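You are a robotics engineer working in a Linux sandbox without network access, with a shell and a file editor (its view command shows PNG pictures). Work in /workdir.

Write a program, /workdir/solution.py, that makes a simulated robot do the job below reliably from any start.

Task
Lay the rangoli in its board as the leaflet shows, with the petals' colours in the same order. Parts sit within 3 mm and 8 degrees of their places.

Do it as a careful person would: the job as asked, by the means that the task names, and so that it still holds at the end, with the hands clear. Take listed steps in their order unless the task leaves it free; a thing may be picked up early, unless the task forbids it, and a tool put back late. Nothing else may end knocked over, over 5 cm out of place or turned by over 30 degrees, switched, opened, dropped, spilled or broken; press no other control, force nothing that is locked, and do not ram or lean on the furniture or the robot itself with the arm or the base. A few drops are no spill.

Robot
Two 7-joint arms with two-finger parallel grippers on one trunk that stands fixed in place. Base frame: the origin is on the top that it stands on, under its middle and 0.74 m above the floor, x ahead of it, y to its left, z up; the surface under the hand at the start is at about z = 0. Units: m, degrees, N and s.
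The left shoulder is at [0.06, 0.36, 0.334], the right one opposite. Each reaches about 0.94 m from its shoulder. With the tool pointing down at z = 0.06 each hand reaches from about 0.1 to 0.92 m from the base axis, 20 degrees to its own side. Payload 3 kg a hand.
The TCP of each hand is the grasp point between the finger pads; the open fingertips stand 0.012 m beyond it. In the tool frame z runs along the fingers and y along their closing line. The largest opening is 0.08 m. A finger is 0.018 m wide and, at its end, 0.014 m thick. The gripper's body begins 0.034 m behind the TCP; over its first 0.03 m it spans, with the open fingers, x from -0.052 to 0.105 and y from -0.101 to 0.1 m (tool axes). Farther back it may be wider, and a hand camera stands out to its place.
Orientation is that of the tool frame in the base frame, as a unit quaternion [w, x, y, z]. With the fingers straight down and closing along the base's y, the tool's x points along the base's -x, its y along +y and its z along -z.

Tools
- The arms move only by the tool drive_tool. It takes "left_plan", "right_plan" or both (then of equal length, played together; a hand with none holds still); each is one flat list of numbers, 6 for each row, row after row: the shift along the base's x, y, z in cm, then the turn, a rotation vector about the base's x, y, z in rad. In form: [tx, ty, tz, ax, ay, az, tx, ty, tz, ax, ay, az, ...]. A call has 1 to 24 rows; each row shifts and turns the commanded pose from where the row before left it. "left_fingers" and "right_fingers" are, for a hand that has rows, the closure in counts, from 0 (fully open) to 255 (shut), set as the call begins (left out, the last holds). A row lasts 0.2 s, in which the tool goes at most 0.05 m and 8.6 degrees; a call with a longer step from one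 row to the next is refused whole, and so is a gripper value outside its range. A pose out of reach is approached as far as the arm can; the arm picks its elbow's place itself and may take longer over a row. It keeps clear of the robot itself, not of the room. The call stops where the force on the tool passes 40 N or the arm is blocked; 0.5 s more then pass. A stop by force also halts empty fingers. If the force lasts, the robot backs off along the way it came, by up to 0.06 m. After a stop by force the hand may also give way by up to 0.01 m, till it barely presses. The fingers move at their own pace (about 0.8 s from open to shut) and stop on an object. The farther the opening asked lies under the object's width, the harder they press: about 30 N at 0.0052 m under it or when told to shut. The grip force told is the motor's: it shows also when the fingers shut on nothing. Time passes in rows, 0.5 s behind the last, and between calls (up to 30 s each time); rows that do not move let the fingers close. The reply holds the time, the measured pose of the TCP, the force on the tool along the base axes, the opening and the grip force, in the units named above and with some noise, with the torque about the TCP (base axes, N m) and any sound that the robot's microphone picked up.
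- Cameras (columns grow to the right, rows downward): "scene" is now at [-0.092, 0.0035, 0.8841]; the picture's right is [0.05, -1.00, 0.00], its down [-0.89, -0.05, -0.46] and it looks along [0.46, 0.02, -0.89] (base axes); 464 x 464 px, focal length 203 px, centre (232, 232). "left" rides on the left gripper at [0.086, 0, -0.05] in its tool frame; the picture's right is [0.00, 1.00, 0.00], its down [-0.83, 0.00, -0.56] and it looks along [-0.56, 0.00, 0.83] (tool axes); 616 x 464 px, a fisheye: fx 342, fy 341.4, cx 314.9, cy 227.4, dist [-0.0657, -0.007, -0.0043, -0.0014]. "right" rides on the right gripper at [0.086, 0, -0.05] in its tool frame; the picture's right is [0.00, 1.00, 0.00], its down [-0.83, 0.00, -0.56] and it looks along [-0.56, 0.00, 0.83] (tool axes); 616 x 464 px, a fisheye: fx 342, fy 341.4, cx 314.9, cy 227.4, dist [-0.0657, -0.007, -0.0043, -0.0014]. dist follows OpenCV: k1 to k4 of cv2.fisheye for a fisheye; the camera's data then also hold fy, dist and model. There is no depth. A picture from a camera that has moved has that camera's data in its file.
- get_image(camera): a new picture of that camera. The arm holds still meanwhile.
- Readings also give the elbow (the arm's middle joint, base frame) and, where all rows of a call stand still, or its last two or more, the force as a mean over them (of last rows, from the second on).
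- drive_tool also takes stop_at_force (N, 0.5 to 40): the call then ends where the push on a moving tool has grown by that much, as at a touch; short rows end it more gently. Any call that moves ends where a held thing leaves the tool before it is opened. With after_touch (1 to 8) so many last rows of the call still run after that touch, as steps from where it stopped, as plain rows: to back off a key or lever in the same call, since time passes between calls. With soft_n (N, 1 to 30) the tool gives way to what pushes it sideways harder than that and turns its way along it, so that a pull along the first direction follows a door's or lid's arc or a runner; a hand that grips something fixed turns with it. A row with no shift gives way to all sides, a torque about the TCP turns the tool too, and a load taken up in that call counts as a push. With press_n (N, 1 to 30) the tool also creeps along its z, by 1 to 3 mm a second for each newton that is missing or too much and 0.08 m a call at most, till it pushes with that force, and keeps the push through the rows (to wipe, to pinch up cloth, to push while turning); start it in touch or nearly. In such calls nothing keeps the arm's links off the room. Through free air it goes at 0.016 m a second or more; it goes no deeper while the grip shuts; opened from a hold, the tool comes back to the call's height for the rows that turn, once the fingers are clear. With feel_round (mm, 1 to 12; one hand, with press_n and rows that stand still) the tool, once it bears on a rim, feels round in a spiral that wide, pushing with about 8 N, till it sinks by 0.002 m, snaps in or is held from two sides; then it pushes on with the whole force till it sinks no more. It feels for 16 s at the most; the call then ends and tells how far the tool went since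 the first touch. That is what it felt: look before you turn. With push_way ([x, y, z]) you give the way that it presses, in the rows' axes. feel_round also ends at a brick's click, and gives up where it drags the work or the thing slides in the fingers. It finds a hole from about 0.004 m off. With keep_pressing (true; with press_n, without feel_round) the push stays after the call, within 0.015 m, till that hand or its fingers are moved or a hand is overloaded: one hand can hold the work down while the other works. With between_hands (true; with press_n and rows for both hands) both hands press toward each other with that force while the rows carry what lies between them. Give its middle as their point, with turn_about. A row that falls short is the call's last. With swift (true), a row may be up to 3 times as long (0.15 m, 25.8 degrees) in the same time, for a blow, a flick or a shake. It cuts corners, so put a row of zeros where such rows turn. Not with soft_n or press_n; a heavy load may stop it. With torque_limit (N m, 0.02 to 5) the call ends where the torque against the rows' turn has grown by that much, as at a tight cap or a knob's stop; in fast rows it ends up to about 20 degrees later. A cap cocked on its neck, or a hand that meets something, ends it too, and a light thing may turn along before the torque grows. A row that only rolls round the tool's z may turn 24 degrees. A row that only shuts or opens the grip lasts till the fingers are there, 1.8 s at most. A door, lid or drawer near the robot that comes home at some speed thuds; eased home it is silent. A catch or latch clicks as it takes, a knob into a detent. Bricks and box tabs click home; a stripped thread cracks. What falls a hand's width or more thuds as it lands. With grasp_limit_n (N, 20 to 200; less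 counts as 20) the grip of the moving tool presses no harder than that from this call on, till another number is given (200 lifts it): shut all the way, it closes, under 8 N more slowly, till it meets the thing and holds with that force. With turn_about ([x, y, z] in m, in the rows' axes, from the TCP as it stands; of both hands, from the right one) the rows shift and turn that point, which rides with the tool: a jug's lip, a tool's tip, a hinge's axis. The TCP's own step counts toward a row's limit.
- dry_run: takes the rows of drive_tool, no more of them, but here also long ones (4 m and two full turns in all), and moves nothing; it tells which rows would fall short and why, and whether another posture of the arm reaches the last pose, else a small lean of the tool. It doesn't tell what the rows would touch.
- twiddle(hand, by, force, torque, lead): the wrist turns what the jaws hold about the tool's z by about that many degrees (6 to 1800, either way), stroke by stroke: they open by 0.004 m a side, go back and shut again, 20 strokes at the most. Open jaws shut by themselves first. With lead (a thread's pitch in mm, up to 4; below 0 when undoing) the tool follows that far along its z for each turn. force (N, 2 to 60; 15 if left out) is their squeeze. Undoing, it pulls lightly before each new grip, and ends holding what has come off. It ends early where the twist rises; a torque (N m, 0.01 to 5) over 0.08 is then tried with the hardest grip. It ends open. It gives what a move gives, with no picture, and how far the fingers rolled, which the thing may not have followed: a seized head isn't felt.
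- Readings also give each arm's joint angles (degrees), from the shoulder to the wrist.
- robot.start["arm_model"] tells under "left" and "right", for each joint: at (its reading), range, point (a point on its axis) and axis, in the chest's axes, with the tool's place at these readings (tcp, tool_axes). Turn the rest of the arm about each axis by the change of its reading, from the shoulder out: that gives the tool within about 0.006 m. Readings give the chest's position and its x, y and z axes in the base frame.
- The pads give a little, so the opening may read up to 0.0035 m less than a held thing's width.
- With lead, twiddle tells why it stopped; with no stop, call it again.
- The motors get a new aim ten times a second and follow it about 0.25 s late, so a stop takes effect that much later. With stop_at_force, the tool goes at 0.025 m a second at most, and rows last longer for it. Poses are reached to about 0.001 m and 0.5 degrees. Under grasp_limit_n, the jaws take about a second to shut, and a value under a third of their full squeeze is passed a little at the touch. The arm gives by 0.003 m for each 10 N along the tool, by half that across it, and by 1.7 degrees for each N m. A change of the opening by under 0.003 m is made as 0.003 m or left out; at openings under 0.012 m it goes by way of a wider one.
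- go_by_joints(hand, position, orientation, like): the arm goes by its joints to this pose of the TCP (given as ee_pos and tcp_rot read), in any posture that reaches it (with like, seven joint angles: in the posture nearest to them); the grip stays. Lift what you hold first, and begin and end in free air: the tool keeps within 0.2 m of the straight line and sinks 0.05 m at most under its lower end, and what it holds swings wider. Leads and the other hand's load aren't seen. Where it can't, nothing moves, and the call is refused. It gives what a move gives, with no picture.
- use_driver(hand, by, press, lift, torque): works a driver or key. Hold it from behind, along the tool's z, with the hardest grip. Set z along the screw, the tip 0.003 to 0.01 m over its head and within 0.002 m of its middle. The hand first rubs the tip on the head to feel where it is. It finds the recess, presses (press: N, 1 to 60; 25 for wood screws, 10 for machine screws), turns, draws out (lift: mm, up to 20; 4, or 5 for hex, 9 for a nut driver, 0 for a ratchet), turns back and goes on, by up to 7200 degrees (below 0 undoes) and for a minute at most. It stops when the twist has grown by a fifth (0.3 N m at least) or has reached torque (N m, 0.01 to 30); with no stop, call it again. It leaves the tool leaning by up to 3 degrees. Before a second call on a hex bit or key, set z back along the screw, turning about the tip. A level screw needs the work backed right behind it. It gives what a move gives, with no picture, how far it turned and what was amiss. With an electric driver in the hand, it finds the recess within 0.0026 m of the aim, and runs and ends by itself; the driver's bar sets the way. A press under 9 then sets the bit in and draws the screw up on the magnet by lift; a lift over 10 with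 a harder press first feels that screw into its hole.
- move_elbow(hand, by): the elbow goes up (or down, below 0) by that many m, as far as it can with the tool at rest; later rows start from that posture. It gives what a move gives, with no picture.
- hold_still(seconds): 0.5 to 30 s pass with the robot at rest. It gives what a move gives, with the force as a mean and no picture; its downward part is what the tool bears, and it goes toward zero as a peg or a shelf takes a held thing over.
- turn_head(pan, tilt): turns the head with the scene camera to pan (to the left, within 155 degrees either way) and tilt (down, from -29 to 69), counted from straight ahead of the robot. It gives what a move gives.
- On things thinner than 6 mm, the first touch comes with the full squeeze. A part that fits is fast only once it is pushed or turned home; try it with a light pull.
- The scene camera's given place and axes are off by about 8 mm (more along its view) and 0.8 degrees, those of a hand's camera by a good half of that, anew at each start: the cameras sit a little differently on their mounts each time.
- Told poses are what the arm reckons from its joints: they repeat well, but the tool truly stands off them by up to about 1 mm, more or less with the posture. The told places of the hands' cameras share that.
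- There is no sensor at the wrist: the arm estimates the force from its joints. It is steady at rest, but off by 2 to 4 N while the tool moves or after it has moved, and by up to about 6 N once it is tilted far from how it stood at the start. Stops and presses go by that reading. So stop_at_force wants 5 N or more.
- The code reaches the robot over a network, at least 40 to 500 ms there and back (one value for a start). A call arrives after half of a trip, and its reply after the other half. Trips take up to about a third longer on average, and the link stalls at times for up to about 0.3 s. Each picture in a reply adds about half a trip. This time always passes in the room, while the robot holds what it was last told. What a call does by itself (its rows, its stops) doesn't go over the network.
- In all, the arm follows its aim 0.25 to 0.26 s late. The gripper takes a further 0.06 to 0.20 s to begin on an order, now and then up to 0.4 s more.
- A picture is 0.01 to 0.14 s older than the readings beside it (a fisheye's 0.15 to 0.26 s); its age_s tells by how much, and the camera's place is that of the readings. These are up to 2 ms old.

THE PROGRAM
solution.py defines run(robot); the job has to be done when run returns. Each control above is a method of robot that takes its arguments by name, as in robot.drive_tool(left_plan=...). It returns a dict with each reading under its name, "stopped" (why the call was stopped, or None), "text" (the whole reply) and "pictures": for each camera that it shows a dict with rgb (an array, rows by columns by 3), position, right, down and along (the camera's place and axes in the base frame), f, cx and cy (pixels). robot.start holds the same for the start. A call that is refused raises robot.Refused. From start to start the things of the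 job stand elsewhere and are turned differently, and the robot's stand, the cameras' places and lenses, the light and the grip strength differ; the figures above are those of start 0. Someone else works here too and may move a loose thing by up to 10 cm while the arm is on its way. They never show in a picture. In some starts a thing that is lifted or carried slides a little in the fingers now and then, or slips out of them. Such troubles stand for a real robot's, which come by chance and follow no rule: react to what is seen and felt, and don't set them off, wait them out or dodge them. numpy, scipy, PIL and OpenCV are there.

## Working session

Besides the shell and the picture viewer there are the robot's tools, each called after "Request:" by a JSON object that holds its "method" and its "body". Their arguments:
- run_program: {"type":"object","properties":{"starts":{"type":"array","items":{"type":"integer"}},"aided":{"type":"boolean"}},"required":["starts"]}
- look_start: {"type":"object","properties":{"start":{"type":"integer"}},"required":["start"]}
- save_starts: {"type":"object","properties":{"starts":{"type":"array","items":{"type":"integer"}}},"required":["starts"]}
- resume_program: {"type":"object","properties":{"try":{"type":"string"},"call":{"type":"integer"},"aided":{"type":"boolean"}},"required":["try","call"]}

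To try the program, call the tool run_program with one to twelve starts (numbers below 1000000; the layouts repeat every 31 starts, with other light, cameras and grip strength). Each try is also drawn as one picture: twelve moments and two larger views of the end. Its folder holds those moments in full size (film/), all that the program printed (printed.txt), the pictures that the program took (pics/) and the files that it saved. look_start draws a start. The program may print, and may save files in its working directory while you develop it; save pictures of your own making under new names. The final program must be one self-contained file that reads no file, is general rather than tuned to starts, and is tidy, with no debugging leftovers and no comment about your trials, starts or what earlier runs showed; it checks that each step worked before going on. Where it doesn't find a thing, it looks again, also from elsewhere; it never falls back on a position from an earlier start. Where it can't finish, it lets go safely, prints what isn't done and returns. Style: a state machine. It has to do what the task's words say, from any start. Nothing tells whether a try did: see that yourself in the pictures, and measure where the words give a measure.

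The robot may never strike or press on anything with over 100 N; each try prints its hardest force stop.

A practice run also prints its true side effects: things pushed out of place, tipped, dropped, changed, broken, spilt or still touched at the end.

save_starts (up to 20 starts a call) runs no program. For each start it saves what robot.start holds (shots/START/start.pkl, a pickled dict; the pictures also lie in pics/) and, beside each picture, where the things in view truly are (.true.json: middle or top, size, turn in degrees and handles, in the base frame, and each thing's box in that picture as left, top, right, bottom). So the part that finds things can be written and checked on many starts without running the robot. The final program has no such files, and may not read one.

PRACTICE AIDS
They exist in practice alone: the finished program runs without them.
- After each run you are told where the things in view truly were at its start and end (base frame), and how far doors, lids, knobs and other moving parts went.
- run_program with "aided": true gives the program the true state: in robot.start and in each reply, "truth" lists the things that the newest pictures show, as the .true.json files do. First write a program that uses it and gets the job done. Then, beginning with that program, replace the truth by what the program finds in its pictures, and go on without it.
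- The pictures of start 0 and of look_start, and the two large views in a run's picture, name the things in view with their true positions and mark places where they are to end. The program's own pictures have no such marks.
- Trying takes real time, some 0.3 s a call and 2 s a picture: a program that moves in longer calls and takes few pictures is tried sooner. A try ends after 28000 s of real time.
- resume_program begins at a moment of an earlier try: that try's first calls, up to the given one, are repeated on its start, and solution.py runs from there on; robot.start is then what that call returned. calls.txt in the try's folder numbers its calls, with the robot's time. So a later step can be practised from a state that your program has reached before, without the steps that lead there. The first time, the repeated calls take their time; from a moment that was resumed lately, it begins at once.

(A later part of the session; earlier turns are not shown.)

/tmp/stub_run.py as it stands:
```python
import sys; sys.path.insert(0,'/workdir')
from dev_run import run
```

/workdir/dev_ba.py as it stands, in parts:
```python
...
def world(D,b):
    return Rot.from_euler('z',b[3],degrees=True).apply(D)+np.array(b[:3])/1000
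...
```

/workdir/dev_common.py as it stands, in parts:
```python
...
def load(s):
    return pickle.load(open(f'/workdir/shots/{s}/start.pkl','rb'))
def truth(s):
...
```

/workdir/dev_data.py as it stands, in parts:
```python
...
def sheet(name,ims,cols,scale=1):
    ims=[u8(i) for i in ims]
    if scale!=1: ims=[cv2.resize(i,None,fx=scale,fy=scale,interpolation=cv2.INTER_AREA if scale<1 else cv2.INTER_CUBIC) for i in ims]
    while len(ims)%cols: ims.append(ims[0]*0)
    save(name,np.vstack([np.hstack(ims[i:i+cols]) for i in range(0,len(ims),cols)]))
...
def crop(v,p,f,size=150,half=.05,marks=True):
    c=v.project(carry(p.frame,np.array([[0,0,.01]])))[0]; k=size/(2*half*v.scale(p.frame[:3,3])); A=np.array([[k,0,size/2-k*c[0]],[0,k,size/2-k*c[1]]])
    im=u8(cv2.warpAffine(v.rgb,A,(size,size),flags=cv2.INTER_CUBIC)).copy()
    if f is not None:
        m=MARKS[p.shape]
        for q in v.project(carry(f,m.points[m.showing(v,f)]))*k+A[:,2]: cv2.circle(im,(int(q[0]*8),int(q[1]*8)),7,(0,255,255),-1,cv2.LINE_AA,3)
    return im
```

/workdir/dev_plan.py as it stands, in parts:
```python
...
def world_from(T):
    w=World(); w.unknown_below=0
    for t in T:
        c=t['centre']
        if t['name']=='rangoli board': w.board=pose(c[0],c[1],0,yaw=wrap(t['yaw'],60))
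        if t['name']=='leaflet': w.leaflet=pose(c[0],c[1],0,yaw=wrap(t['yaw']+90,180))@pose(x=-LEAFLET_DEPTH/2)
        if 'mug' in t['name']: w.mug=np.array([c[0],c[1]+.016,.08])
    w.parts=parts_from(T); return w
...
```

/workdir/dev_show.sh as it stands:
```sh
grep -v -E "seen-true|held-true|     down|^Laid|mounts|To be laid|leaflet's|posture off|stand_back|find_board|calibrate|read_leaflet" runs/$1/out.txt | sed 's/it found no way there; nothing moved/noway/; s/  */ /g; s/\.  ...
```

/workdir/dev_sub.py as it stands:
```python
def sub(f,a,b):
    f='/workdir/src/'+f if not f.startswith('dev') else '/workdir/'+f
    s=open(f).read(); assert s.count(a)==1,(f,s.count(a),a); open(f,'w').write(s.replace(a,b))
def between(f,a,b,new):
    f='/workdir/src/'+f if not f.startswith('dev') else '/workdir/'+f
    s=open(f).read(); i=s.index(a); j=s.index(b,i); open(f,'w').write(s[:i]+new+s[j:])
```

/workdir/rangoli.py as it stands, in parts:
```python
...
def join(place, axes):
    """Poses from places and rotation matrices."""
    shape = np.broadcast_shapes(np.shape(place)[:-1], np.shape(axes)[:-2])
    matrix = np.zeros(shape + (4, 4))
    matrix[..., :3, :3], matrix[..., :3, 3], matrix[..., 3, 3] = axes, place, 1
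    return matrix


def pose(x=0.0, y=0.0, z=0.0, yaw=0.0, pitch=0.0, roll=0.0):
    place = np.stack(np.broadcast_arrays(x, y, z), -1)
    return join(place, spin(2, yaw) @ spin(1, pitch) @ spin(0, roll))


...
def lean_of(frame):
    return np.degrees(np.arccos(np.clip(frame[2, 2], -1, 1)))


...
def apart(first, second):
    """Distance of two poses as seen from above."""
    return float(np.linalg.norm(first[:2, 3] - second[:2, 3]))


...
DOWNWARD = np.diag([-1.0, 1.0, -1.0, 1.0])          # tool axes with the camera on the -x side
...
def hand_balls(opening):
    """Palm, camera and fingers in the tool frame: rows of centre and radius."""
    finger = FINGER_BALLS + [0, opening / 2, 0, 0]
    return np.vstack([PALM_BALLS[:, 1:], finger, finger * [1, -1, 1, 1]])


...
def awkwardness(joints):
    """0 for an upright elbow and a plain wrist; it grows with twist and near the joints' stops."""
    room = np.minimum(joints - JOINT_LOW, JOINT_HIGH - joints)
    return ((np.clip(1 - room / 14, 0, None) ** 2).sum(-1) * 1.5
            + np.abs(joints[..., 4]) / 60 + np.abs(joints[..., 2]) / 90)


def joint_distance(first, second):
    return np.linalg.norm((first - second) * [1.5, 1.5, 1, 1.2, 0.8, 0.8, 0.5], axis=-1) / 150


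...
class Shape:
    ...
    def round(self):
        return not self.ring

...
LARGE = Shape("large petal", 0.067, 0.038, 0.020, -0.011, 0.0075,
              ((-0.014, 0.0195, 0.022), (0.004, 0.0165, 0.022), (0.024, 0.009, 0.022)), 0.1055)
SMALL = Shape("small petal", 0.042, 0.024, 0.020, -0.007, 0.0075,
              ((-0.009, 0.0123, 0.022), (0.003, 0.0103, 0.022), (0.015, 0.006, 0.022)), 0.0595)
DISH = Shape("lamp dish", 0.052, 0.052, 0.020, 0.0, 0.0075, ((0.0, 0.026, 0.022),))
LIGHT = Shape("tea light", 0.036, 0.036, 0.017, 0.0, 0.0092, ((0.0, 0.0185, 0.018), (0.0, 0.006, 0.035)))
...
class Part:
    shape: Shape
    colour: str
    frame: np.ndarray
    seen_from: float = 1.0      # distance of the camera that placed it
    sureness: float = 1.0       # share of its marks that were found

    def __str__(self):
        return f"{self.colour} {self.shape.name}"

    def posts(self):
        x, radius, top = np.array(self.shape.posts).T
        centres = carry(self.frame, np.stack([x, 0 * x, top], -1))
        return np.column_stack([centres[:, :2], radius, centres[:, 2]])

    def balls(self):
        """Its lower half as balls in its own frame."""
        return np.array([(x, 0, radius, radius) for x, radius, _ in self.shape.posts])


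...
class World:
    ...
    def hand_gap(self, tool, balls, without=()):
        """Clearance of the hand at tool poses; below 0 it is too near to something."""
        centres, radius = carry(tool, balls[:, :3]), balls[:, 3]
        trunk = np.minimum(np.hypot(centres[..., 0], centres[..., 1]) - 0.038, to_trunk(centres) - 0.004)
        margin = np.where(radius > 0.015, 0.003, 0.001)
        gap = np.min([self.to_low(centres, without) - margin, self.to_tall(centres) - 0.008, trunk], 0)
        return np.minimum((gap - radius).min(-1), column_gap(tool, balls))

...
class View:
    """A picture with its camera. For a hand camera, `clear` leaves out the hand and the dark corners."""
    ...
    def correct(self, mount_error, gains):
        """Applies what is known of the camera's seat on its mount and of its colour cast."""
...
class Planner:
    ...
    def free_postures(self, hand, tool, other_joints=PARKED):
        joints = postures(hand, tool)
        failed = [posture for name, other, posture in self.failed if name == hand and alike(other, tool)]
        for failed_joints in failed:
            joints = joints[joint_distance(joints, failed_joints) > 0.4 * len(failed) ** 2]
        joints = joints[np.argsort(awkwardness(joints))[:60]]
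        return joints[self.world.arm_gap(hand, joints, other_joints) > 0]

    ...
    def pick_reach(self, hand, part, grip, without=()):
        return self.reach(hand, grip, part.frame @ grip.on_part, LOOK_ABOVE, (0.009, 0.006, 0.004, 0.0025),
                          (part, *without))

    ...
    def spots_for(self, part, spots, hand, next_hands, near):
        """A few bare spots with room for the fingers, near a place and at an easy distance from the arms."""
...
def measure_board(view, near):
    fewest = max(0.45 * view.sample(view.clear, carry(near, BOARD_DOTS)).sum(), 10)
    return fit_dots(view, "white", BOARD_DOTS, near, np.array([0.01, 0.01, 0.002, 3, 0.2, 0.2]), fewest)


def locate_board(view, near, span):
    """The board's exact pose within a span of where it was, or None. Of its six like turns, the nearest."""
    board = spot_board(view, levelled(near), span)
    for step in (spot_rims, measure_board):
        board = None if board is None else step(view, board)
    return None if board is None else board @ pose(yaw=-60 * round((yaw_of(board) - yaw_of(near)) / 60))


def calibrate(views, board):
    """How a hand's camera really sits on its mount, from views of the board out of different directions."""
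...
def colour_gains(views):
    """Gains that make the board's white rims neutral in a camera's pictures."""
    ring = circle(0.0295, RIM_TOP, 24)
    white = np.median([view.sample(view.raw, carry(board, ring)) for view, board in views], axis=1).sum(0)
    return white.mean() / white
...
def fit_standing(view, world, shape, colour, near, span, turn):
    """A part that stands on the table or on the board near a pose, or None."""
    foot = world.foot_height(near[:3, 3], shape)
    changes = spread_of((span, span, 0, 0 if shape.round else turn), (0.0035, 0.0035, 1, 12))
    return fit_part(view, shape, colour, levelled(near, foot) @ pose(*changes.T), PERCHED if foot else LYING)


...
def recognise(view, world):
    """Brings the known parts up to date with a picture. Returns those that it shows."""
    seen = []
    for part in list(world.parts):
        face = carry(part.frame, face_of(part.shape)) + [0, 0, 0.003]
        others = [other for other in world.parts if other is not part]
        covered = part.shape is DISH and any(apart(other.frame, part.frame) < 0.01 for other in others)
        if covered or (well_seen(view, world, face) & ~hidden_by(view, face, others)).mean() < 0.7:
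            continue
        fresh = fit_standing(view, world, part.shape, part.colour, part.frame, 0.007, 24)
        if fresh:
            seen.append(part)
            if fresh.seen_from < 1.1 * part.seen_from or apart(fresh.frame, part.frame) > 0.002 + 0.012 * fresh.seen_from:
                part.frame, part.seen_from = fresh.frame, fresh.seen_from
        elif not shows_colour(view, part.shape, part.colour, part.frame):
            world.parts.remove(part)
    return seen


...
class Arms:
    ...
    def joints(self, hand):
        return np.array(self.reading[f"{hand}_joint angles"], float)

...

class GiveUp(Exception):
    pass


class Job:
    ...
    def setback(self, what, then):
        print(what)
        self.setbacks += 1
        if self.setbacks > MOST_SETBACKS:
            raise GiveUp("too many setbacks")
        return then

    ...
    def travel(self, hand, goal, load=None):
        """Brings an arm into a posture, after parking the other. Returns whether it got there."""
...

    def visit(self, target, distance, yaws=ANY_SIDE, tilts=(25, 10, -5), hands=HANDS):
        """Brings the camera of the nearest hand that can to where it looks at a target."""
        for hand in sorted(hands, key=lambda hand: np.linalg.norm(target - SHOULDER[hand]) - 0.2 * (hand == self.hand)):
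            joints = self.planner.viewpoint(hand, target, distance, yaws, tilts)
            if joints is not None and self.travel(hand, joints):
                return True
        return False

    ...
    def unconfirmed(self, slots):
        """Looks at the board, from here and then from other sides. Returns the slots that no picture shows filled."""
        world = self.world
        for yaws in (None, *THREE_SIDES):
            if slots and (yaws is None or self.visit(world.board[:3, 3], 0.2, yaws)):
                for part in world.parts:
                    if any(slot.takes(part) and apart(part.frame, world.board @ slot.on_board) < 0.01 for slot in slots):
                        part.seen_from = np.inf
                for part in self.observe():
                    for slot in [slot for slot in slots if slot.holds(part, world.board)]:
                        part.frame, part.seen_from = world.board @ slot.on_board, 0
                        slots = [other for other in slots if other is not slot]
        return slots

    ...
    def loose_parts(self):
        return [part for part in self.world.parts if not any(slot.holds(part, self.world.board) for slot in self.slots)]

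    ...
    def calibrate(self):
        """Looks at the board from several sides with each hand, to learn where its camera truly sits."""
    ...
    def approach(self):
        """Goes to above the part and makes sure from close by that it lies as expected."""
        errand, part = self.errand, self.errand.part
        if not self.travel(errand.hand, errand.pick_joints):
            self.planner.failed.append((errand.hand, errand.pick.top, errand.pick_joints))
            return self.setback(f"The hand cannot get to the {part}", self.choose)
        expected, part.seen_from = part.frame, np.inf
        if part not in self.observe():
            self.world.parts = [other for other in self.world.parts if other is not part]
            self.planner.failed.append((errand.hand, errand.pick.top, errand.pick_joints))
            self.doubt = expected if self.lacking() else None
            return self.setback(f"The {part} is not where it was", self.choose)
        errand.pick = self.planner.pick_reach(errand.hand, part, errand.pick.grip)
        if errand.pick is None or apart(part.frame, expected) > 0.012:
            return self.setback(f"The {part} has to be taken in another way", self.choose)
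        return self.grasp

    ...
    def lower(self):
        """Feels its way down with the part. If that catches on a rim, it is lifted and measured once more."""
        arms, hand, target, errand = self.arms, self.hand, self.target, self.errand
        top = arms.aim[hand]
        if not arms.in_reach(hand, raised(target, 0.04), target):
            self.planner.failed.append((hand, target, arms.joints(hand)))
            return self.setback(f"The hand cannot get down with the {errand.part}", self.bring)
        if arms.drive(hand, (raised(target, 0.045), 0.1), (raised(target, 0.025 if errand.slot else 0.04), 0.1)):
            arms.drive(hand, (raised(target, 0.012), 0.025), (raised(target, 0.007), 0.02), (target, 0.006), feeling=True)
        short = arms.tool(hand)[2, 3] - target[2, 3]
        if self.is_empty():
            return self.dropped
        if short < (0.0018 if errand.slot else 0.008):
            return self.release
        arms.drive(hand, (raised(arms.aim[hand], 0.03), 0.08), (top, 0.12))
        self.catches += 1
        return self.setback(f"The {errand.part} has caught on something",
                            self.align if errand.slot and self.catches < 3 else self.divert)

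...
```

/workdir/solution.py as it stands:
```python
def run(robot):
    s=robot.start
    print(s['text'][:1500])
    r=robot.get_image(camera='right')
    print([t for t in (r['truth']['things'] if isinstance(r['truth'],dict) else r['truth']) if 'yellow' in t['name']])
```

```bash
cd /workdir; python - <<'E'
from dev_sub import *
sub('i_job.py','(0.0018 if errand.slot else 0.008)','(0.0018 if errand.slot else 0.03 if self.catches else 0.008)')
E
sh build.sh; cp rangoli.py /tmp/v2.py; cp /tmp/stub_run.py solution.py; cat dev_tum.py dev_drops.py dev_log.py dev_data.py; sed -n 1,40p dev_plan.py
```

```text
"""dataset of dropped parts: /tmp/tum_RUN.pkl holds (views, truth of the dropped part, all truths, board)"""
from dev_held import *
import re
SH={s.name:s for s in LAYING_ORDER}
def collect(run):
    w,V=mounted(run); out=[]; lines=[l for l in open(f'runs/{run}/out.txt') if l.startswith('DROP')]
    ns=[int(l.split()[1]) for l in lines]+[10**6]
    for l,n,m in zip(lines,ns,ns[1:]):
        vs=[v for v in V if n<=v.i<m and v.tag=='dropview']
        if len(vs)<3: continue
        c=np.array(eval(re.search(r'\((\[.*?\])',l)[1])); words=l.split(); colour,sn=words[2],' '.join(words[3:5])
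        T=vs[-1].truth; t=min(T,key=lambda t:np.linalg.norm(t['centre']-c))
        for v in vs: v.raw=None; v.paints={}; v.rgb=v.rgb.astype(np.float16); v.truth=None
        out.append((vs,sn,colour,t,T))
    pickle.dump((w.board,w.leaflet,out),open(f'/tmp/tum_{run}.pkl','wb'))
def tumbles(*pats):
    for run in runs(*pats):
        f=f'/tmp/tum_{run}.pkl'
        if not os.path.exists(f): collect(run)
        b,lf,out=pickle.load(open(f,'rb'))
        for vs,sn,colour,t,T in out:
            for v in vs: v.rgb=v.rgb.astype(np.float32)
            w=World(); w.board,w.leaflet,w.unknown_below=b,lf,0
            w.parts=parts_from([x for x in T if x is not t and x.get('tilt',0)<3])
            yield vs,SH[sn],colour,t,w
if __name__=='__main__':
    ims=[]
    for k,(vs,sh,colour,t,w) in enumerate(tumbles('018*')):
        if k%5==0 and len(ims)<36:
            for v in vs[1:4]: ims.append(crop(v,Part(sh,colour,pose(*t['centre'])@pose(z=-.01)),None,150,.05))
            print(k,len(vs),t['name'],t['tilt'],end='; ')
    sheet('t.png',ims,9)
"""experiment: lets parts fall over the board while moving, and photographs how they come to rest"""
from dev_run import *
def experiment(job,R,seed):
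    rng=np.random.default_rng(seed); state=job.stand_back
    while state!=job.choose: R.tag=state.__name__; state=state()
    w=job.world; todo=list(w.parts); A=job.arms
    for shape in LAYING_ORDER:
        for _ in range(7):
            c=[p for p in w.parts if p.shape is shape and apart(p.frame,w.board)>.19]
            due=[s for s in job.open_slots() if s.shape is shape]
            if not c or not due: break
            e=job.errand=cheapest(job.planner.laying(p,due,job.hand) for p in c)
            if e is None: break
            state=job.approach
            while state not in(job.choose,job.align,job.dropped,job.divert): R.tag=state.__name__; state=state()
            if state==job.align and rng.random()>{DISH:.35,LIGHT:.6,SMALL:.45,LARGE:.8}[shape]:
                while state not in(job.choose,job.divert,job.dropped): R.tag=state.__name__; state=state()
            if not job.holding: continue
            R.tag='drop'; h=job.hand; top=A.aim[h]
            for _ in range(20):
                a=rng.uniform(0,6.28); r=.17*rng.random()**.5; end=top.copy(); end[:3,3]=*(w.board[:2,3]+r*np.array([np.cos(a),np.sin(a)])),rng.uniform(.085,.11)
                if apart(end,top)<.13 and A.in_reach(h,end) and w.hand_gap(end,hand_balls(.08))>.005: break
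            else: end=top
            d=(end-top)[:3,3]; d[2]=0; d=d/max(np.linalg.norm(d),1e-6); v=rng.uniform(.05,.2)
            A.drive(h,(pose(*(-d*v*.35))@end,.15)); A.drive(h,(pose(*(d*v*.25))@end,v),opening=.08); job.holding=False
            job.rise(h,.13); job.slots.remove(e.slot) if e.slot in job.slots else 0
            R.tag='dropview'; n=len(R.log); job.visit(end[:3,3]*[1,1,0],.25); job.picture()
            c=[t for t in things(R) if t['name'].split()[-1]==str(e.part).split()[-1] and all(k in t['name'] for k in(str(e.part).split()[:2] if not shape.round else []))]
            t=min(c,key=lambda t:np.linalg.norm(t['centre'][:2]-end[:2,3])) if c else None
            print('DROP',n,e.part,'at r=%.3f v=%.2f'%(apart(end,w.board),v),t and (t['centre'],t['tilt'],t['foot_top_z'],'moved %.3f'%np.linalg.norm(t['centre'][:2]-end[:2,3])))
            if t and t['tilt']>3 or rng.random()<.3:
                for yaws in THREE_SIDES:
                    if job.visit(np.array(t['centre']) if t else end[:3,3]*[1,1,0],.2,yaws): job.picture()
def run(robot):
    R=Logged(robot)
    with open('out.txt','w',buffering=1) as f, contextlib.redirect_stdout(f):
        try: experiment(Job(R),R,int(abs(robot.start['left_ee_pos'][0])*1e4))
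        except BaseException: traceback.print_exc(file=f)
        finally: R.save()
import pickle,time,numpy as np
class Logged:
    """records every call and reply"""
    def __init__(s,robot,verbose=True):
        s._r=robot; s.start=robot.start; s.Refused=robot.Refused; s.log=[('start',{},robot.start)]; s.truth=robot.start.get('truth'); s.verbose=verbose; s.tag=None
    def __getattr__(s,name):
        f=getattr(s._r,name)
        def call(**kw):
            try: r=f(**kw)
            except s.Refused as e:
                s.log.append((name,kw,('refused',str(e)))); print('   REFUSED',name,kw.get('hand'),np.round(kw.get('position',0),3),np.round(kw.get('like',0)),str(e)[:200]); raise
            if r.get('truth'): s.truth=r['truth']
            r=dict(r); r['tag']=s.tag
            s.log.append((name,kw,r))
            if r.get('stopped'): print('   STOPPED',name,r['stopped'][:75])
            if name=='dry_run' and 'short' in r['text'] and len(kw[next(iter(kw))])>6: print('   DRY',r['text'][:300])
            if name=='go_by_joints':
                d=np.abs(np.array(r[kw['hand']+'_joint angles'])-kw['like']).max()
                if d>8: print('   posture off by',round(d),np.round(kw['like']),r[kw['hand']+'_joint angles'])
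            return r
        return call
    def save(s): pickle.dump(s.log,open('log.pkl','wb'))
import pickle,glob,sys
from dev_plan import *
from dev_common import save
def shots(run):
    L=pickle.load(open(f'/workdir/runs/{run}/log.pkl','rb')); last=L[0][2]; out=[]
    for i,(n,kw,r) in enumerate(L):
        if n=='get_image':
            c=kw['camera']; p=r['pictures'][c]
            if c in HANDS:
                w,x,y,z=last[c+'_tcp_rot']; T=join(np.array(last[c+'_ee_pos']),Rotation.from_quat([x,y,z,w]).as_matrix())
                v=View(p,c,T,last[c+'_width'])
            else: v=View(p)
            v.tag=r.get('tag'); t=r.get('truth'); v.truth=(t['things'] if isinstance(t,dict) else t) or []; v.i=i; v.run=run; v.width=last.get(c+'_width'); out.append(v)
        if isinstance(r,dict) and 'left_ee_pos' in r: last=r
    return out
def runs(*pats): return [p.split('/')[-2] for q in pats for p in sorted(glob.glob(f'/workdir/runs/{q}/log.pkl'))]
def u8(a): return np.clip(a,0,255).astype(np.uint8)
def sheet(name,ims,cols,scale=1):
    ims=[u8(i) for i in ims]
    if scale!=1: ims=[cv2.resize(i,None,fx=scale,fy=scale,interpolation=cv2.INTER_AREA if scale<1 else cv2.INTER_CUBIC) for i in ims]
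    while len(ims)%cols: ims.append(ims[0]*0)
    save(name,np.vstack([np.hstack(ims[i:i+cols]) for i in range(0,len(ims),cols)]))
def draw(im,v,P,col=(0,255,0),r=1):
    for p in v.project(np.asarray(P)).reshape(-1,2):
        if abs(p).max()<3000: cv2.circle(im,(int(round(p[0]*8)),int(round(p[1]*8))),int(r*8),col,-1,cv2.LINE_AA,3)
def calibrated(r):
    """views of a run with mount errors from all board-like views, true board yaw convention"""
    import os
    V=shots(r); s=int(r.split('start')[1]); w=world_from(truth(s)); f=f'/workdir/runs/{r}/mount.pkl'
    if not os.path.exists(f):
        M={}
        for h in HANDS:
            seen=[]
            for v in V:
                if v.hand==h and v.tag in('board','hover','final') and len(seen)<9 and np.linalg.norm(v.place[:2]-w.board[:2,3])<.25:
                    b=spot_rims(v,w.board); b=b if b is None else measure_board(v,b)
                    if b is not None: seen.append((v,b@pose(yaw=-60*round((yaw_of(b)-yaw_of(w.board))/60))))
            M[h]=calibrate(seen,w.board)[0],colour_gains(seen[:3])
        pickle.dump(M,open(f,'wb'))
    M=pickle.load(open(f,'rb'))
    for v in V:
        if v.hand: v.correct(*M[v.hand])
    return w,V
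def around(f,span=.009,turn=180,shape=None):
    c=spread_of((span,span,0,0 if shape.round else turn),(.003,.003,1,10))
    return f@pose(*c.T)
def crop(v,p,f,size=150,half=.05,marks=True):
    c=v.project(carry(p.frame,np.array([[0,0,.01]])))[0]; k=size/(2*half*v.scale(p.frame[:3,3])); A=np.array([[k,0,size/2-k*c[0]],[0,k,size/2-k*c[1]]])
    im=u8(cv2.warpAffine(v.rgb,A,(size,size),flags=cv2.INTER_CUBIC)).copy()
    if f is not None:
        m=MARKS[p.shape]
        for q in v.project(carry(f,m.points[m.showing(v,f)]))*k+A[:,2]: cv2.circle(im,(int(q[0]*8),int(q[1]*8)),7,(0,255,255),-1,cv2.LINE_AA,3)
    return im
import sys,time
from dev_common import truth,load
from rangoli import *
np.set_printoptions(precision=3,suppress=True,linewidth=200)
def parts_from(T):
    out=[]
    for t in T:
        n=t['name']; c=t['centre']
        if 'petal' in n: sh=LARGE if 'large' in n else SMALL; col=n.split()[1]
        elif 'dish' in n: sh,col=DISH,'red'
        elif 'light' in n: sh,col=LIGHT,'white'
        else: continue
        out.append(Part(sh,col,pose(c[0],c[1],t['foot_top_z'][0],yaw=t['yaw'])))
    return out
def world_from(T):
    w=World(); w.unknown_below=0
    for t in T:
        c=t['centre']
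        if t['name']=='rangoli board': w.board=pose(c[0],c[1],0,yaw=wrap(t['yaw'],60))
        if t['name']=='leaflet': w.leaflet=pose(c[0],c[1],0,yaw=wrap(t['yaw']+90,180))@pose(x=-LEAFLET_DEPTH/2)
        if 'mug' in t['name']: w.mug=np.array([c[0],c[1]+.016,.08])
    w.parts=parts_from(T); return w
def slots_std():
    S=[Slot(DISH,'red',pose(z=BOARD_TOP)),Slot(LIGHT,'white',pose(z=BOARD_TOP+DISH_FLOOR))]
    for k in range(6): S.append(Slot(SMALL,['green','yellow'][k%2],pose(yaw=-60*k)@pose(x=SMALL.ring,z=BOARD_TOP)))
    for k in range(6): S.append(Slot(LARGE,['orange','pink','blue'][k%3],pose(yaw=30-60*k)@pose(x=LARGE.ring,z=BOARD_TOP)))
    return S
if __name__=='__main__':
  print(tool_pose('right',PARKED))
  for s in map(int,sys.argv[1:]):
    w=world_from(truth(s)); S=slots_std(); done=[]; w.mug=w.mug if w.mug is not None else np.array([.68,w.board[1,3]+.53,.08]); J={h:PARKED.copy() for h in HANDS}; P=Planner(w,lambda h:J[h],lambda h,T:column_gap(T,hand_balls(.04))>.006); hand='right'
    spots=grid(np.arange(.1,.66,.02),np.arange(-.7,.7,.02)); spots=spots[np.linalg.norm(spots-w.board[:2,3],axis=1)<.38]; log=[]; t0=time.time()
    for sh in LAYING_ORDER:
        while True:
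            todo=[p for p in w.parts if p.shape is sh and p not in done]
            if not todo: break
            es=[e for p in todo if (e:=P.laying(p,S,hand))]
            if not es or min(e.cost for e in es)>7.5:
                es+=[e for p in ([min(es,key=lambda e:e.cost).part] if es else todo) if (e:=P.shifting(p,S,spots))]
            if not es:
```

Request:
{"method": "run_program", "body": {"starts": [34,37,58,36], "aided": true}}

```text
start 34: the program ran to its end; ended at 687 s after 343 calls; force stops 0; side effects: none; picture: runs/021_start34/film.png
truly, at the start (base frame, m): rangoli board middle [0.362, -0.149, 0.012], turned 90.0 degrees; small yellow petal middle [0.218, -0.356, 0.01], turned 153.0 degrees; small green petal middle [0.318, -0.593, 0.01], turned -11.0 degrees; small yellow petal middle [0.323, -0.419, 0.01], turned 167.0 degrees; small green petal middle [0.434, -0.551, 0.01], turned 127.0 degrees; small yellow petal middle [0.407, -0.457, 0.01], turned -100.0 degrees; small green petal middle [0.245, -0.488, 0.01], turned 175.0 degrees; large pink petal middle [0.528, 0.174, 0.01], turned -125.0 degrees; large orange petal middle [0.143, 0.146, 0.01], turned -80.0 degrees; large blue petal middle [0.244, 0.338, 0.01], turned -21.0 degrees; large pink petal middle [0.501, 0.076, 0.01], turned 127.0 degrees; large orange petal middle [0.396, 0.323, 0.01], turned 30.0 degrees; large blue petal middle [0.289, 0.062, 0.01], turned 33.0 degrees; lamp dish middle [0.472, -0.387, 0.01], turned 98.0 degrees; tea light middle [0.497, -0.514, 0.017], turned -164.0 degrees; leaflet middle [0.642, -0.193, 0.133], turned -90.0 degrees
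truly, at the end (base frame, m): rangoli board middle [0.362, -0.149, 0.012], turned 90.0 degrees; small yellow petal middle [0.311, -0.119, 0.027], turned 150.0 degrees; small green petal middle [0.413, -0.178, 0.027], turned -30.0 degrees; small yellow petal middle [0.362, -0.209, 0.027], turned -90.0 degrees; small green petal middle [0.362, -0.09, 0.027], turned 90.0 degrees; small yellow petal middle [0.414, -0.12, 0.027], turned 29.0 degrees; small green petal middle [0.311, -0.179, 0.027], turned -150.0 degrees; large pink petal middle [0.415, -0.242, 0.027], turned -60.0 degrees; large orange petal middle [0.468, -0.15, 0.027], turned -1.0 degrees; large blue petal middle [0.308, -0.241, 0.027], turned -120.0 degrees; large pink petal middle [0.309, -0.058, 0.027], turned 120.0 degrees; large orange petal middle [0.256, -0.149, 0.027], turned 179.0 degrees; large blue petal middle [0.415, -0.058, 0.027], turned 60.0 degrees; lamp dish middle [0.362, -0.149, 0.027], turned 133.0 degrees; tea light middle [0.361, -0.15, 0.048], turned -121.0 degrees
The rangoli is laid
clock 687.0 calls 344 setbacks 6 603s

start 37: the program ran to its end; ended at 613 s after 310 calls; force stops 0; side effects: none; picture: runs/021_start37/film.png
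truly, at the start (base frame, m): rangoli board middle [0.355, -0.022, 0.012], turned 90.0 degrees; small yellow petal middle [0.198, -0.411, 0.01], turned 168.0 degrees; small green petal middle [0.456, -0.236, 0.01], turned 12.0 degrees; small yellow petal middle [0.363, -0.447, 0.01], turned 37.0 degrees; small green petal middle [0.457, -0.462, 0.01], turned 147.0 degrees; small yellow petal middle [0.305, -0.337, 0.01], turned 117.0 degrees; small green petal middle [0.519, -0.259, 0.01], turned 21.0 degrees; large pink petal middle [0.389, 0.391, 0.01], turned 128.0 degrees; large orange petal middle [0.409, 0.259, 0.01], turned -108.0 degrees; large blue petal middle [0.295, 0.38, 0.01], turned -115.0 degrees; large pink petal middle [0.545, 0.269, 0.01], turned 2.0 degrees; large orange petal middle [0.188, 0.242, 0.01], turned -164.0 degrees; large blue petal middle [0.331, 0.219, 0.01], turned 101.0 degrees; lamp dish middle [0.436, -0.333, 0.01], turned -57.0 degrees; tea light middle [0.149, -0.207, 0.017], turned -96.0 degrees; leaflet middle [0.669, -0.153, 0.133], turned -92.0 degrees
truly, at the end (base frame, m): rangoli board middle [0.355, -0.022, 0.012], turned 90.0 degrees; small yellow petal middle [0.355, -0.082, 0.027], turned -90.0 degrees; small green petal middle [0.407, -0.052, 0.027], turned -29.0 degrees; small yellow petal middle [0.303, 0.007, 0.027], turned 150.0 degrees; small green petal middle [0.355, 0.036, 0.027], turned 90.0 degrees; small yellow petal middle [0.406, 0.007, 0.027], turned 30.0 degrees; small green petal middle [0.303, -0.053, 0.027], turned -150.0 degrees; large pink petal middle [0.408, -0.113, 0.027], turned -60.0 degrees; large orange petal middle [0.461, -0.022, 0.027], turned 0.0 degrees; large blue petal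 middle [0.303, -0.115, 0.027], turned -120.0 degrees; large pink petal middle [0.302, 0.068, 0.027], turned 120.0 degrees; large orange petal middle [0.249, -0.023, 0.027], turned -180.0 degrees; large blue petal middle [0.407, 0.068, 0.027], turned 60.0 degrees; lamp dish middle [0.355, -0.023, 0.027], turned -49.0 degrees; tea light middle [0.355, -0.022, 0.048], turned -66.0 degrees; blue mould cover middle [0.285, -1.07, 0.011], turned -90.0 degrees
The rangoli is laid
clock 612.4 calls 311 setbacks 1 553s

start 58: the program ran to its end; ended at 660 s after 384 calls; force stops 0; side effects: none; picture: runs/021_start58/film.png
truly, at the start (base frame, m): rangoli board middle [0.401, -0.108, 0.012], turned 0.0 degrees; small yellow petal middle [0.391, -0.331, 0.01], turned -88.0 degrees; small green petal middle [0.35, -0.528, 0.01], turned -104.0 degrees; small yellow petal middle [0.509, -0.433, 0.01], turned 51.0 degrees; small green petal middle [0.333, -0.43, 0.01], turned 174.0 degrees; small yellow petal middle [0.432, -0.53, 0.01], turned -65.0 degrees; small green petal middle [0.334, -0.311, 0.01], turned -23.0 degrees; large pink petal middle [0.331, 0.148, 0.01], turned -75.0 degrees; large orange petal middle [0.125, -0.12, 0.01], turned -72.0 degrees; large blue petal middle [0.175, 0.28, 0.01], turned 101.0 degrees; large pink petal middle [0.092, 0.1, 0.01], turned -144.0 degrees; large orange petal middle [0.49, 0.182, 0.01], turned 167.0 degrees; large blue petal middle [0.567, 0.097, 0.01], turned 2.0 degrees; lamp dish middle [0.487, -0.33, 0.01], turned 142.0 degrees; tea light middle [0.202, -0.466, 0.017], turned 157.0 degrees; leaflet middle [0.672, -0.155, 0.133], turned -91.0 degrees
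truly, at the end (base frame, m): rangoli board middle [0.401, -0.108, 0.012], turned 0.0 degrees; small yellow petal middle [0.371, -0.159, 0.027], turned -120.0 degrees; small green petal middle [0.431, -0.056, 0.027], turned 60.0 degrees; small yellow petal middle [0.372, -0.056, 0.027], turned 120.0 degrees; small green petal middle [0.342, -0.107, 0.027], turned 179.0 degrees; small yellow petal middle [0.461, -0.108, 0.027], turned 0.0 degrees; small green petal middle [0.431, -0.16, 0.027], turned -60.0 degrees; large pink petal middle [0.401, -0.213, 0.027], turned -90.0 degrees; large orange petal middle [0.309, -0.055, 0.027], turned 150.0 degrees; large blue petal middle [0.309, -0.16, 0.027], turned -150.0 degrees; large pink petal middle [0.401, -0.001, 0.027], turned 90.0 degrees; large orange petal middle [0.492, -0.161, 0.027], turned -30.0 degrees; large blue petal middle [0.493, -0.055, 0.027], turned 30.0 degrees; lamp dish middle [0.401, -0.108, 0.027], turned 169.0 degrees; tea light middle [0.401, -0.109, 0.048], turned 105.0 degrees
The rangoli is laid
clock 659.7 calls 385 setbacks 4 627s

start 36: the program ran to its end; ended at 578 s after 316 calls; force stops 0; side effects: none; picture: runs/021_start36/film.png
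truly, at the start (base frame, m): rangoli board middle [0.365, -0.25, 0.012], turned -90.0 degrees; small yellow petal middle [0.376, -0.68, 0.01], turned -167.0 degrees; small green petal middle [0.399, -0.479, 0.01], turned 97.0 degrees; small yellow petal middle [0.366, -0.549, 0.01], turned -65.0 degrees; small green petal middle [0.116, -0.621, 0.01], turned 30.0 degrees; small yellow petal middle [0.302, -0.503, 0.01], turned 154.0 degrees; small green petal middle [0.191, -0.623, 0.01], turned -3.0 degrees; large pink petal middle [0.294, 0.11, 0.01], turned 171.0 degrees; large orange petal middle [0.273, -0.032, 0.01], turned 65.0 degrees; large blue petal middle [0.154, 0.025, 0.01], turned -139.0 degrees; large pink petal middle [0.576, 0.078, 0.01], turned -96.0 degrees; large orange petal middle [0.439, 0.134, 0.01], turned 153.0 degrees; large blue petal middle [0.369, -0.004, 0.01], turned -43.0 degrees; lamp dish middle [0.446, -0.607, 0.01], turned -68.0 degrees; tea light middle [0.613, -0.49, 0.017], turned 147.0 degrees; leaflet middle [0.681, -0.204, 0.133], turned -88.0 degrees
truly, at the end (base frame, m): rangoli board middle [0.365, -0.25, 0.012], turned -90.0 degrees; small yellow petal middle [0.417, -0.22, 0.027], turned 30.0 degrees; small green petal middle [0.364, -0.191, 0.027], turned 90.0 degrees; small yellow petal middle [0.366, -0.309, 0.027], turned -90.0 degrees; small green petal middle [0.417, -0.28, 0.027], turned -30.0 degrees; small yellow petal middle [0.314, -0.22, 0.027], turned 150.0 degrees; small green petal middle [0.314, -0.279, 0.027], turned -150.0 degrees; large pink petal middle [0.417, -0.341, 0.027], turned -60.0 degrees; large orange petal middle [0.471, -0.25, 0.027], turned 0.0 degrees; large blue petal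 middle [0.313, -0.341, 0.027], turned -120.0 degrees; large pink petal middle [0.312, -0.159, 0.027], turned 120.0 degrees; large orange petal middle [0.259, -0.25, 0.027], turned -180.0 degrees; large blue petal middle [0.418, -0.159, 0.027], turned 60.0 degrees; lamp dish middle [0.365, -0.25, 0.027], turned -31.0 degrees; tea light middle [0.365, -0.249, 0.048], turned 135.0 degrees
The rangoli is laid
clock 577.8 calls 317 setbacks 3 543s
```

```bash
cd /workdir; cat dev_held.py | head -40; cat runs/019_start37/pics/013_left.json 2>/dev/null || ls runs/019_start37/pics | head; ls runs/019_start37/pics/*.png | wc -l;  ls runs/019_start37/pics/*.png | tail -22 | xargs -n1 basename | tr '\n' ' '; for r in 34 37 58 36; do echo == $r; sh dev_show.sh 021_start$r 120 | grep -v -- "->" | head -30; done
```

```text
from dev_data import *
import os
def tool_of(r,c):
    w,x,y,z=r[c+'_tcp_rot']; return join(np.array(r[c+'_ee_pos']),Rotation.from_quat([x,y,z,w]).as_matrix())
def mounted(run):
    V=shots(run); s=int(run.split('start')[1]); w=world_from(truth(s%31 if not os.path.exists(f'shots/{s}') else s)); f=f'runs/{run}/mount3.pkl'
    if not os.path.exists(f):
        M={}
        for h in HANDS:
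            seen=[(v,b) for v in V if v.hand==h and v.tag in('calibrate','board') and (b:=locate_board(v,w.board,.05)) is not None]
            M[h]=calibrate(seen,w.board)[0],colour_gains(seen)
        pickle.dump(M,open(f,'wb'))
    M=pickle.load(open(f,'rb'))
    for v in V:
        if v.hand: v.correct(*M[v.hand])
    return w,V
def records(run):
    """(approach view, grasp view, first align view, part seen at the approach, true part at grasp, true part at align)"""
    w,V=mounted(run); out=[]
    for k,v in enumerate(V):
        if v.tag=='align' and V[k-1].tag=='grasp':
            a,g=V[k-2],V[k-1]
            near=lambda x:min(parts_from(x.truth),key=lambda q:np.linalg.norm((q.frame-x.tool)[:3,3]))
            p=min(parts_from(a.truth),key=lambda p:apart(p.frame,g.tool))
            if p.frame[2,3]>.005: continue
            fit=fit_standing(a,w,p.shape,p.colour,p.frame,.004,12)
            if fit: out.append((a,g,v,fit,near(g),near(v),p))
    return w,out
def six(T):
    return np.r_[T[:3,3]*1000,Rotation.from_matrix(T[:3,:3]).as_euler('ZYX',degrees=True)]
{"position": [0.386, -0.0681, 0.2909], "right": [-0.7935, -0.6086, 0.0003], "down": [-0.5553, 0.7242, 0.4089], "along": [-0.2491, 0.3242, -0.9126], "f": 342.0, "cx": 314.9, "cy": 227.4, "fy": 341.4, "dist": [-0.0657, -0.007, -0.0043, -0.0014], "model": "fisheye", "age_s": 0.168}79
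291_right.png 297_right.png 300_right.png 306_right.png 313_right.png 316_right.png 322_right.png 327_right.png 333_right.png 339_right.png 344_left.png 351_left.png 357_left.png 359_left.png 365_left.png 373_left.png 378_right.png 386_right.png 392_right.png 394_right.png 396_right.png 398_right.png == 34
[25] 39s survey
 mug [0.677 0.386 0.081] bare 252 parts 14
 STOPPED drive_tool stopped in row 10 (right hand): the force on the tool changed by as much as
The green small petal has caught on something
 STOPPED drive_tool stopped in row 3 (right hand): the held thing left the tool; the commanded 
[155] 283s dropped
The yellow small petal has slipped out of the fingers
[157] 285s search
The green small petal has been set aside for a better grip
 STOPPED go_by_joints stopped (right hand): the held thing left the tool; the commanded pose is n
[265] 471s dropped
The orange large petal has slipped out of the fingers
[267] 472s search
The orange large petal has to be taken in another way
 SLID [-2.7 -0.8 -0.4] [-4.3 2.5 0.1]
The blue large petal has been set aside for a better grip
[337] 594s inspect
[341] 601s finish
The rangoli is laid
clock 687.0 calls 344 setbacks 6 603s
== 37
[25] 39s survey
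 mug [0.673 0.484 0.081] bare 298 parts 14
 REFUSED go_by_joints right [ 0.479 -0.137 0.084] [ 51 17 -24 143 -63 15 -124.] noway
The yellow small petal has been set aside for a better grip
 STOPPED drive_tool stopped in row 11 (right hand): the force on the tool changed by as much as
[302] 540s inspect
[308] 549s finish
The rangoli is laid
clock 612.4 calls 311 setbacks 1 553s
== 58
[25] 37s survey
 mug [0.672 0.384 0.081] bare 280 parts 14
 REFUSED go_by_joints right [ 0.549 -0.197 0.08 ] [ 19 22 -8 140 -54 -1 -2.] noway
The white tea light has been set aside for a better grip
The yellow small petal is not where it was
 STOPPED drive_tool stopped in row 11 (left hand): the force on the tool changed by as much as 
The yellow small petal has caught on something
 STOPPED drive_tool stopped in row 11 (right hand): the force on the tool changed by as much as
The blue large petal has been set aside for a better grip
[371] 604s inspect
The orange large petal at 30 degrees is not seen to lie right
The orange large petal at -150 degrees is not seen to lie right
[382] 624s finish
The rangoli is laid
clock 659.7 calls 385 setbacks 4 627s
== 36
[25] 36s survey
 mug [0.674 0.285 0.081] bare 257 parts 14
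 STOPPED go_by_joints stopped (right hand): the held thing left the tool; the commanded pose is n
[106] 197s dropped
The green small petal has slipped out of the fingers
[108] 199s search
 SLID [-1.3 -0.9 -0.4] [-7.1 0.9 0 ]
The green small petal has to be taken in another way
 SLID [-0.7 0.4 -0.3] [ 7 1.6 -0.1]
 REFUSED go_by_joints right [ 0.315 -0.639 0.056] [-96 21 30 151 -97 2 -11.] noway
 REFUSED go_by_joints right [ 0.318 -0.278 0.1 ] [ -90 38 94 165 -57 54 -151.] noway
 REFUSED go_by_joints right [ 0.318 -0.278 0.1 ] [ -90 38 94 165 -57 54 -151.] noway
 REFUSED go_by_joints right [ 0.318 -0.278 0.1 ] [ -90 38 94 165 -57 54 -151.] noway
 REFUSED go_by_joints right [ 0.318 -0.278 0.1 ] [ -90 38 94 165 -57 54 -151.] noway
 STOPPED drive_tool stopped in row 11 (right hand): the force on the tool changed by as much as
 STOPPED drive_tool stopped in row 3 (right hand): the held thing left the tool; the commanded 
[225] 404s dropped
The blue large petal has slipped out of the fingers
[227] 406s search
 SLID [-1 -0.7 -0.9] [-1.5 3.6 -0.1]
[304] 527s inspect
[314] 540s finish
The rangoli is laid
clock 577.8 calls 317 setbacks 3 543s
```

```bash
cd /workdir; cat > dev_pics.py <<'E'
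"""views of a run from its saved pictures (no log needed)"""
from dev_held import *
import json
from PIL import Image
MOUNT=join(CAMERA_ON_TOOL,np.array([[0,1,0],[-np.cos(np.radians(34)),0,-np.sin(np.radians(34))],[-np.sin(np.radians(34)),0,np.cos(np.radians(34))]]).T)
def pics(run,opening=.04):
    s=int(run.split('start')[1]); w=world_from(truth(s%31)); V=[]
    for f in sorted(glob.glob(f'runs/{run}/pics/*.png')):
        i,c=os.path.basename(f)[:-4].split('_')[:2]
        if c not in HANDS or int(i)==0: continue
        p=json.load(open(f[:-4]+'.json')); p['rgb']=np.array(Image.open(f).convert('RGB'))
        v=View(p); v=View(p,c,v.told@np.linalg.inv(MOUNT),opening); v.i=int(i); V.append(v)
    for h in HANDS:
        seen=[(v,b) for v in [v for v in V if v.hand==h][:3] if (b:=locate_board(v,w.board,.08)) is not None]
        m,w.board=calibrate(seen,w.board); g=colour_gains(seen)
        for v in V:
            if v.hand==h: v.correct(m,g)
    return w,V
E
cat > dev_t.py <<'E'
from dev_pics import *
w,V=pics('019_start37'); L=Part(LIGHT,'white',w.board@pose(z=BOARD_TOP+DISH_FLOOR)); ims=[]
for v in V[-24:]:
    b=measure_board(v,w.board)
    if b is None: continue
    v.frame=w.board@np.linalg.inv(b)@v.frame
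    f=fit_standing(v,w,LIGHT,'white',L.frame,.007,24)
    print(v.i,round(np.linalg.norm(v.place-L.frame[:3,3]),3),f and (((f.frame-L.frame)[:3,3]*1000).round(1),round(lean_of(f.frame),1),round(f.sureness,2)))
    im=crop(v,L,f and f.frame,160,.04); cv2.putText(im,str(v.i),(2,12),0,.45,(255,255,255)); ims.append(im)
sheet('t.png',ims,8)
E
OMP_NUM_THREADS=1 python dev_t.py
```

```text
282 0.217 (array([1.5, 0.2, 1.6]), np.float64(0.7), np.float64(0.88))
291 0.121 None
297 0.12 None
306 0.217 None
313 0.217 (array([-2.7, -4.5,  2.7]), np.float64(9.7), np.float64(0.73))
316 0.15 (array([-0.6, -0.7,  1.6]), np.float64(0.2), np.float64(0.9))
322 0.158 None
327 0.157 None
333 0.157 None
339 0.157 (array([1.2, 1.4, 1.1]), np.float64(0.5), np.float64(0.94))
351 0.213 None
357 0.214 (array([ 4.3, -3.7,  2.9]), np.float64(10.9), np.float64(0.71))
359 0.144 (array([1.9, 0.8, 1.5]), np.float64(0.3), np.float64(0.9))
365 0.153 None
373 0.154 (array([1. , 0.7, 1.7]), np.float64(0.4), np.float64(0.94))
386 0.217 (array([0.7, 1.6, 0.7]), np.float64(1.6), np.float64(0.73))
392 0.217 (array([0.1, 1.6, 1.2]), np.float64(0.8), np.float64(0.94))
394 0.17 (array([0.5, 1.6, 1. ]), np.float64(0.4), np.float64(1.0))
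396 0.17 (array([0.5, 1.7, 1.2]), np.float64(0.4), np.float64(1.0))
398 0.17 (array([0.4, 1.6, 1. ]), np.float64(0.6), np.float64(1.0))
```

View /workdir/pics/t.png

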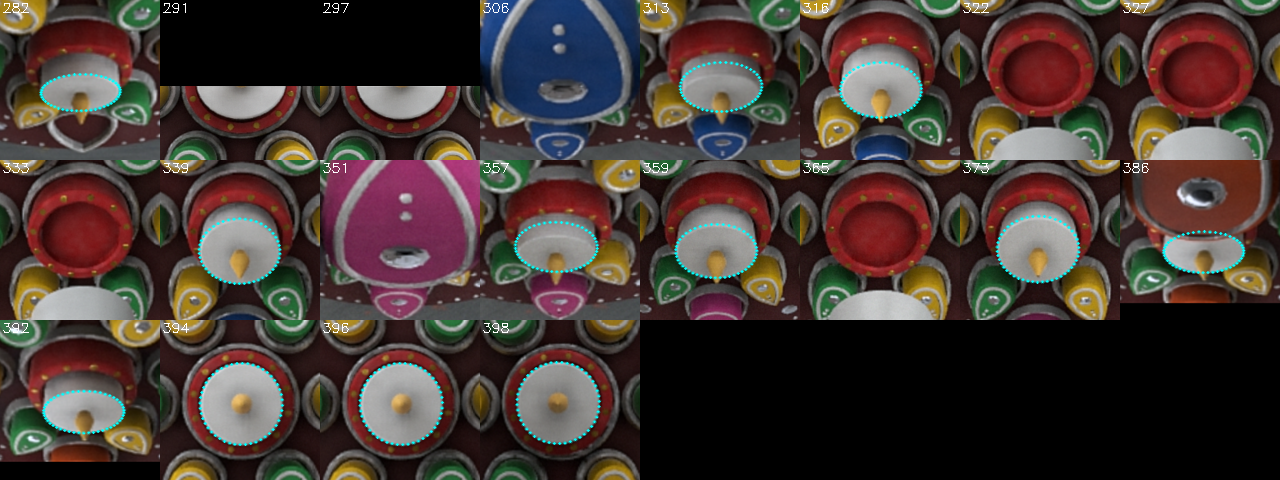

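```bash
cd /workdir; grep -h DROP runs/018*/out.txt | grep -E "dish|light" | sed 's/.*DROP [0-9]* //' | cut -c1-120; python - <<'E'
from dev_sub import *
sub('g_parts.py','''            if fresh.seen_from < 1.1 * part.seen_from or apart(fresh.frame, part.frame) > 0.002 + 0.012 * fresh.seen_from:
''','''            moved = apart(fresh.frame, part.frame) > (0.002 + 0.012 * fresh.seen_from if part.seen_from else 0.008)
            if moved or fresh.seen_from < 1.1 * part.seen_from:
''')
sub('c_things.py','# distance of the camera that placed it','# distance of the camera that placed it; 0 once it is known to lie in its slot')
sub('i_job.py','''        errand.pick = self.planner.pick_reach(errand.hand, part, errand.pick.grip)
''','''        if part not in self.loose_parts():
            return self.setback(f"The {part} lies in its place already", self.choose)
        errand.pick = self.planner.pick_reach(errand.hand, part, errand.pick.grip)
''')
sub('i_job.py','''self.visit(world.board[:3, 3], 0.2, yaws)):''','''self.visit(world.board[:3, 3], 0.2, yaws, ASLANT)):''')
sub('i_job.py','''

class GiveUp''','''STEEP, ASLANT = (25, 10, -5), (-10, 0, 10, 25)      # tilts of the tool for a look; at 25 degrees it is straight down


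class GiveUp''')
sub('i_job.py','tilts=(25, 10, -5)','tilts=STEEP')
sub('dev_drops.py',"            d=(end-top)","""            if rng.random()<.45:
                sp=job.planner.spots_for(e.part,job.spots[job.bare,:2],h,[h],top[:2,3]+rng.normal(0,.15,2))
                for s in sp:
                    T=pose(*s,.11,yaw=rng.uniform(0,360),pitch=rng.uniform(30,60),roll=rng.uniform(-35,35))@DOWNWARD; J=job.planner.free_postures(h,T)
                    if len(J) and w.hand_gap(T,hand_balls(.08))>.015 and job.travel(h,J[(awkwardness(J)+joint_distance(J,A.joints(h))).argmin()]): break
                top=A.aim[h]; end=top.copy(); job.bare&=np.linalg.norm(job.spots[:,:2]-end[:2,3],axis=1)>.09
            d=(end-top)""")
sub('dev_drops.py',"if t and t['tilt']>3 or rng.random()<.3:","if t and t['tilt']>8:")
sub('dev_drops.py',",.2,yaws)",",.2,yaws,ASLANT)")
sub('dev_drops.py',"{DISH:.35,LIGHT:.6,SMALL:.45,LARGE:.8}","{DISH:.6,LIGHT:.85,SMALL:.6,LARGE:.8}")
E
sh build.sh; printf "import sys; sys.path.insert(0,'/workdir')\nfrom dev_drops import run\n" > solution.py; grep -n "STEEP, ASLANT" -B3 -A3 rangoli.py
```

```text
red lamp dish at r=0.089 v=0.19 ([0.307, -0.105, 0.033], 0, [0.023, 0.043], 'moved 0.020')
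white tea light at r=0.122 v=0.09 ([0.435, -0.096, 0.034], 0, [0.017, 0.05], 'moved 0.022')
white tea light at r=0.024 v=0.18 ([0.272, -0.05, 0.035], 92, [0.009, 0.061], 'moved 0.116')
white tea light at r=0.105 v=0.11 ([0.475, -0.129, 0.04], 0, [0.023, 0.056], 'moved 0.027')
1377-
1378-MOST_SETBACKS, MOST_SURVEYS = 40, 5
1379-ANY_SIDE, THREE_SIDES = range(0, 360, 30), (range(0, 120, 30), range(120, 240, 30), range(240, 360, 30))
1380:STEEP, ASLANT = (25, 10, -5), (-10, 0, 10, 25)      # tilts of the tool for a look; at 25 degrees it is straight down
1381-
1382-
1383-class GiveUp(Exception):
```

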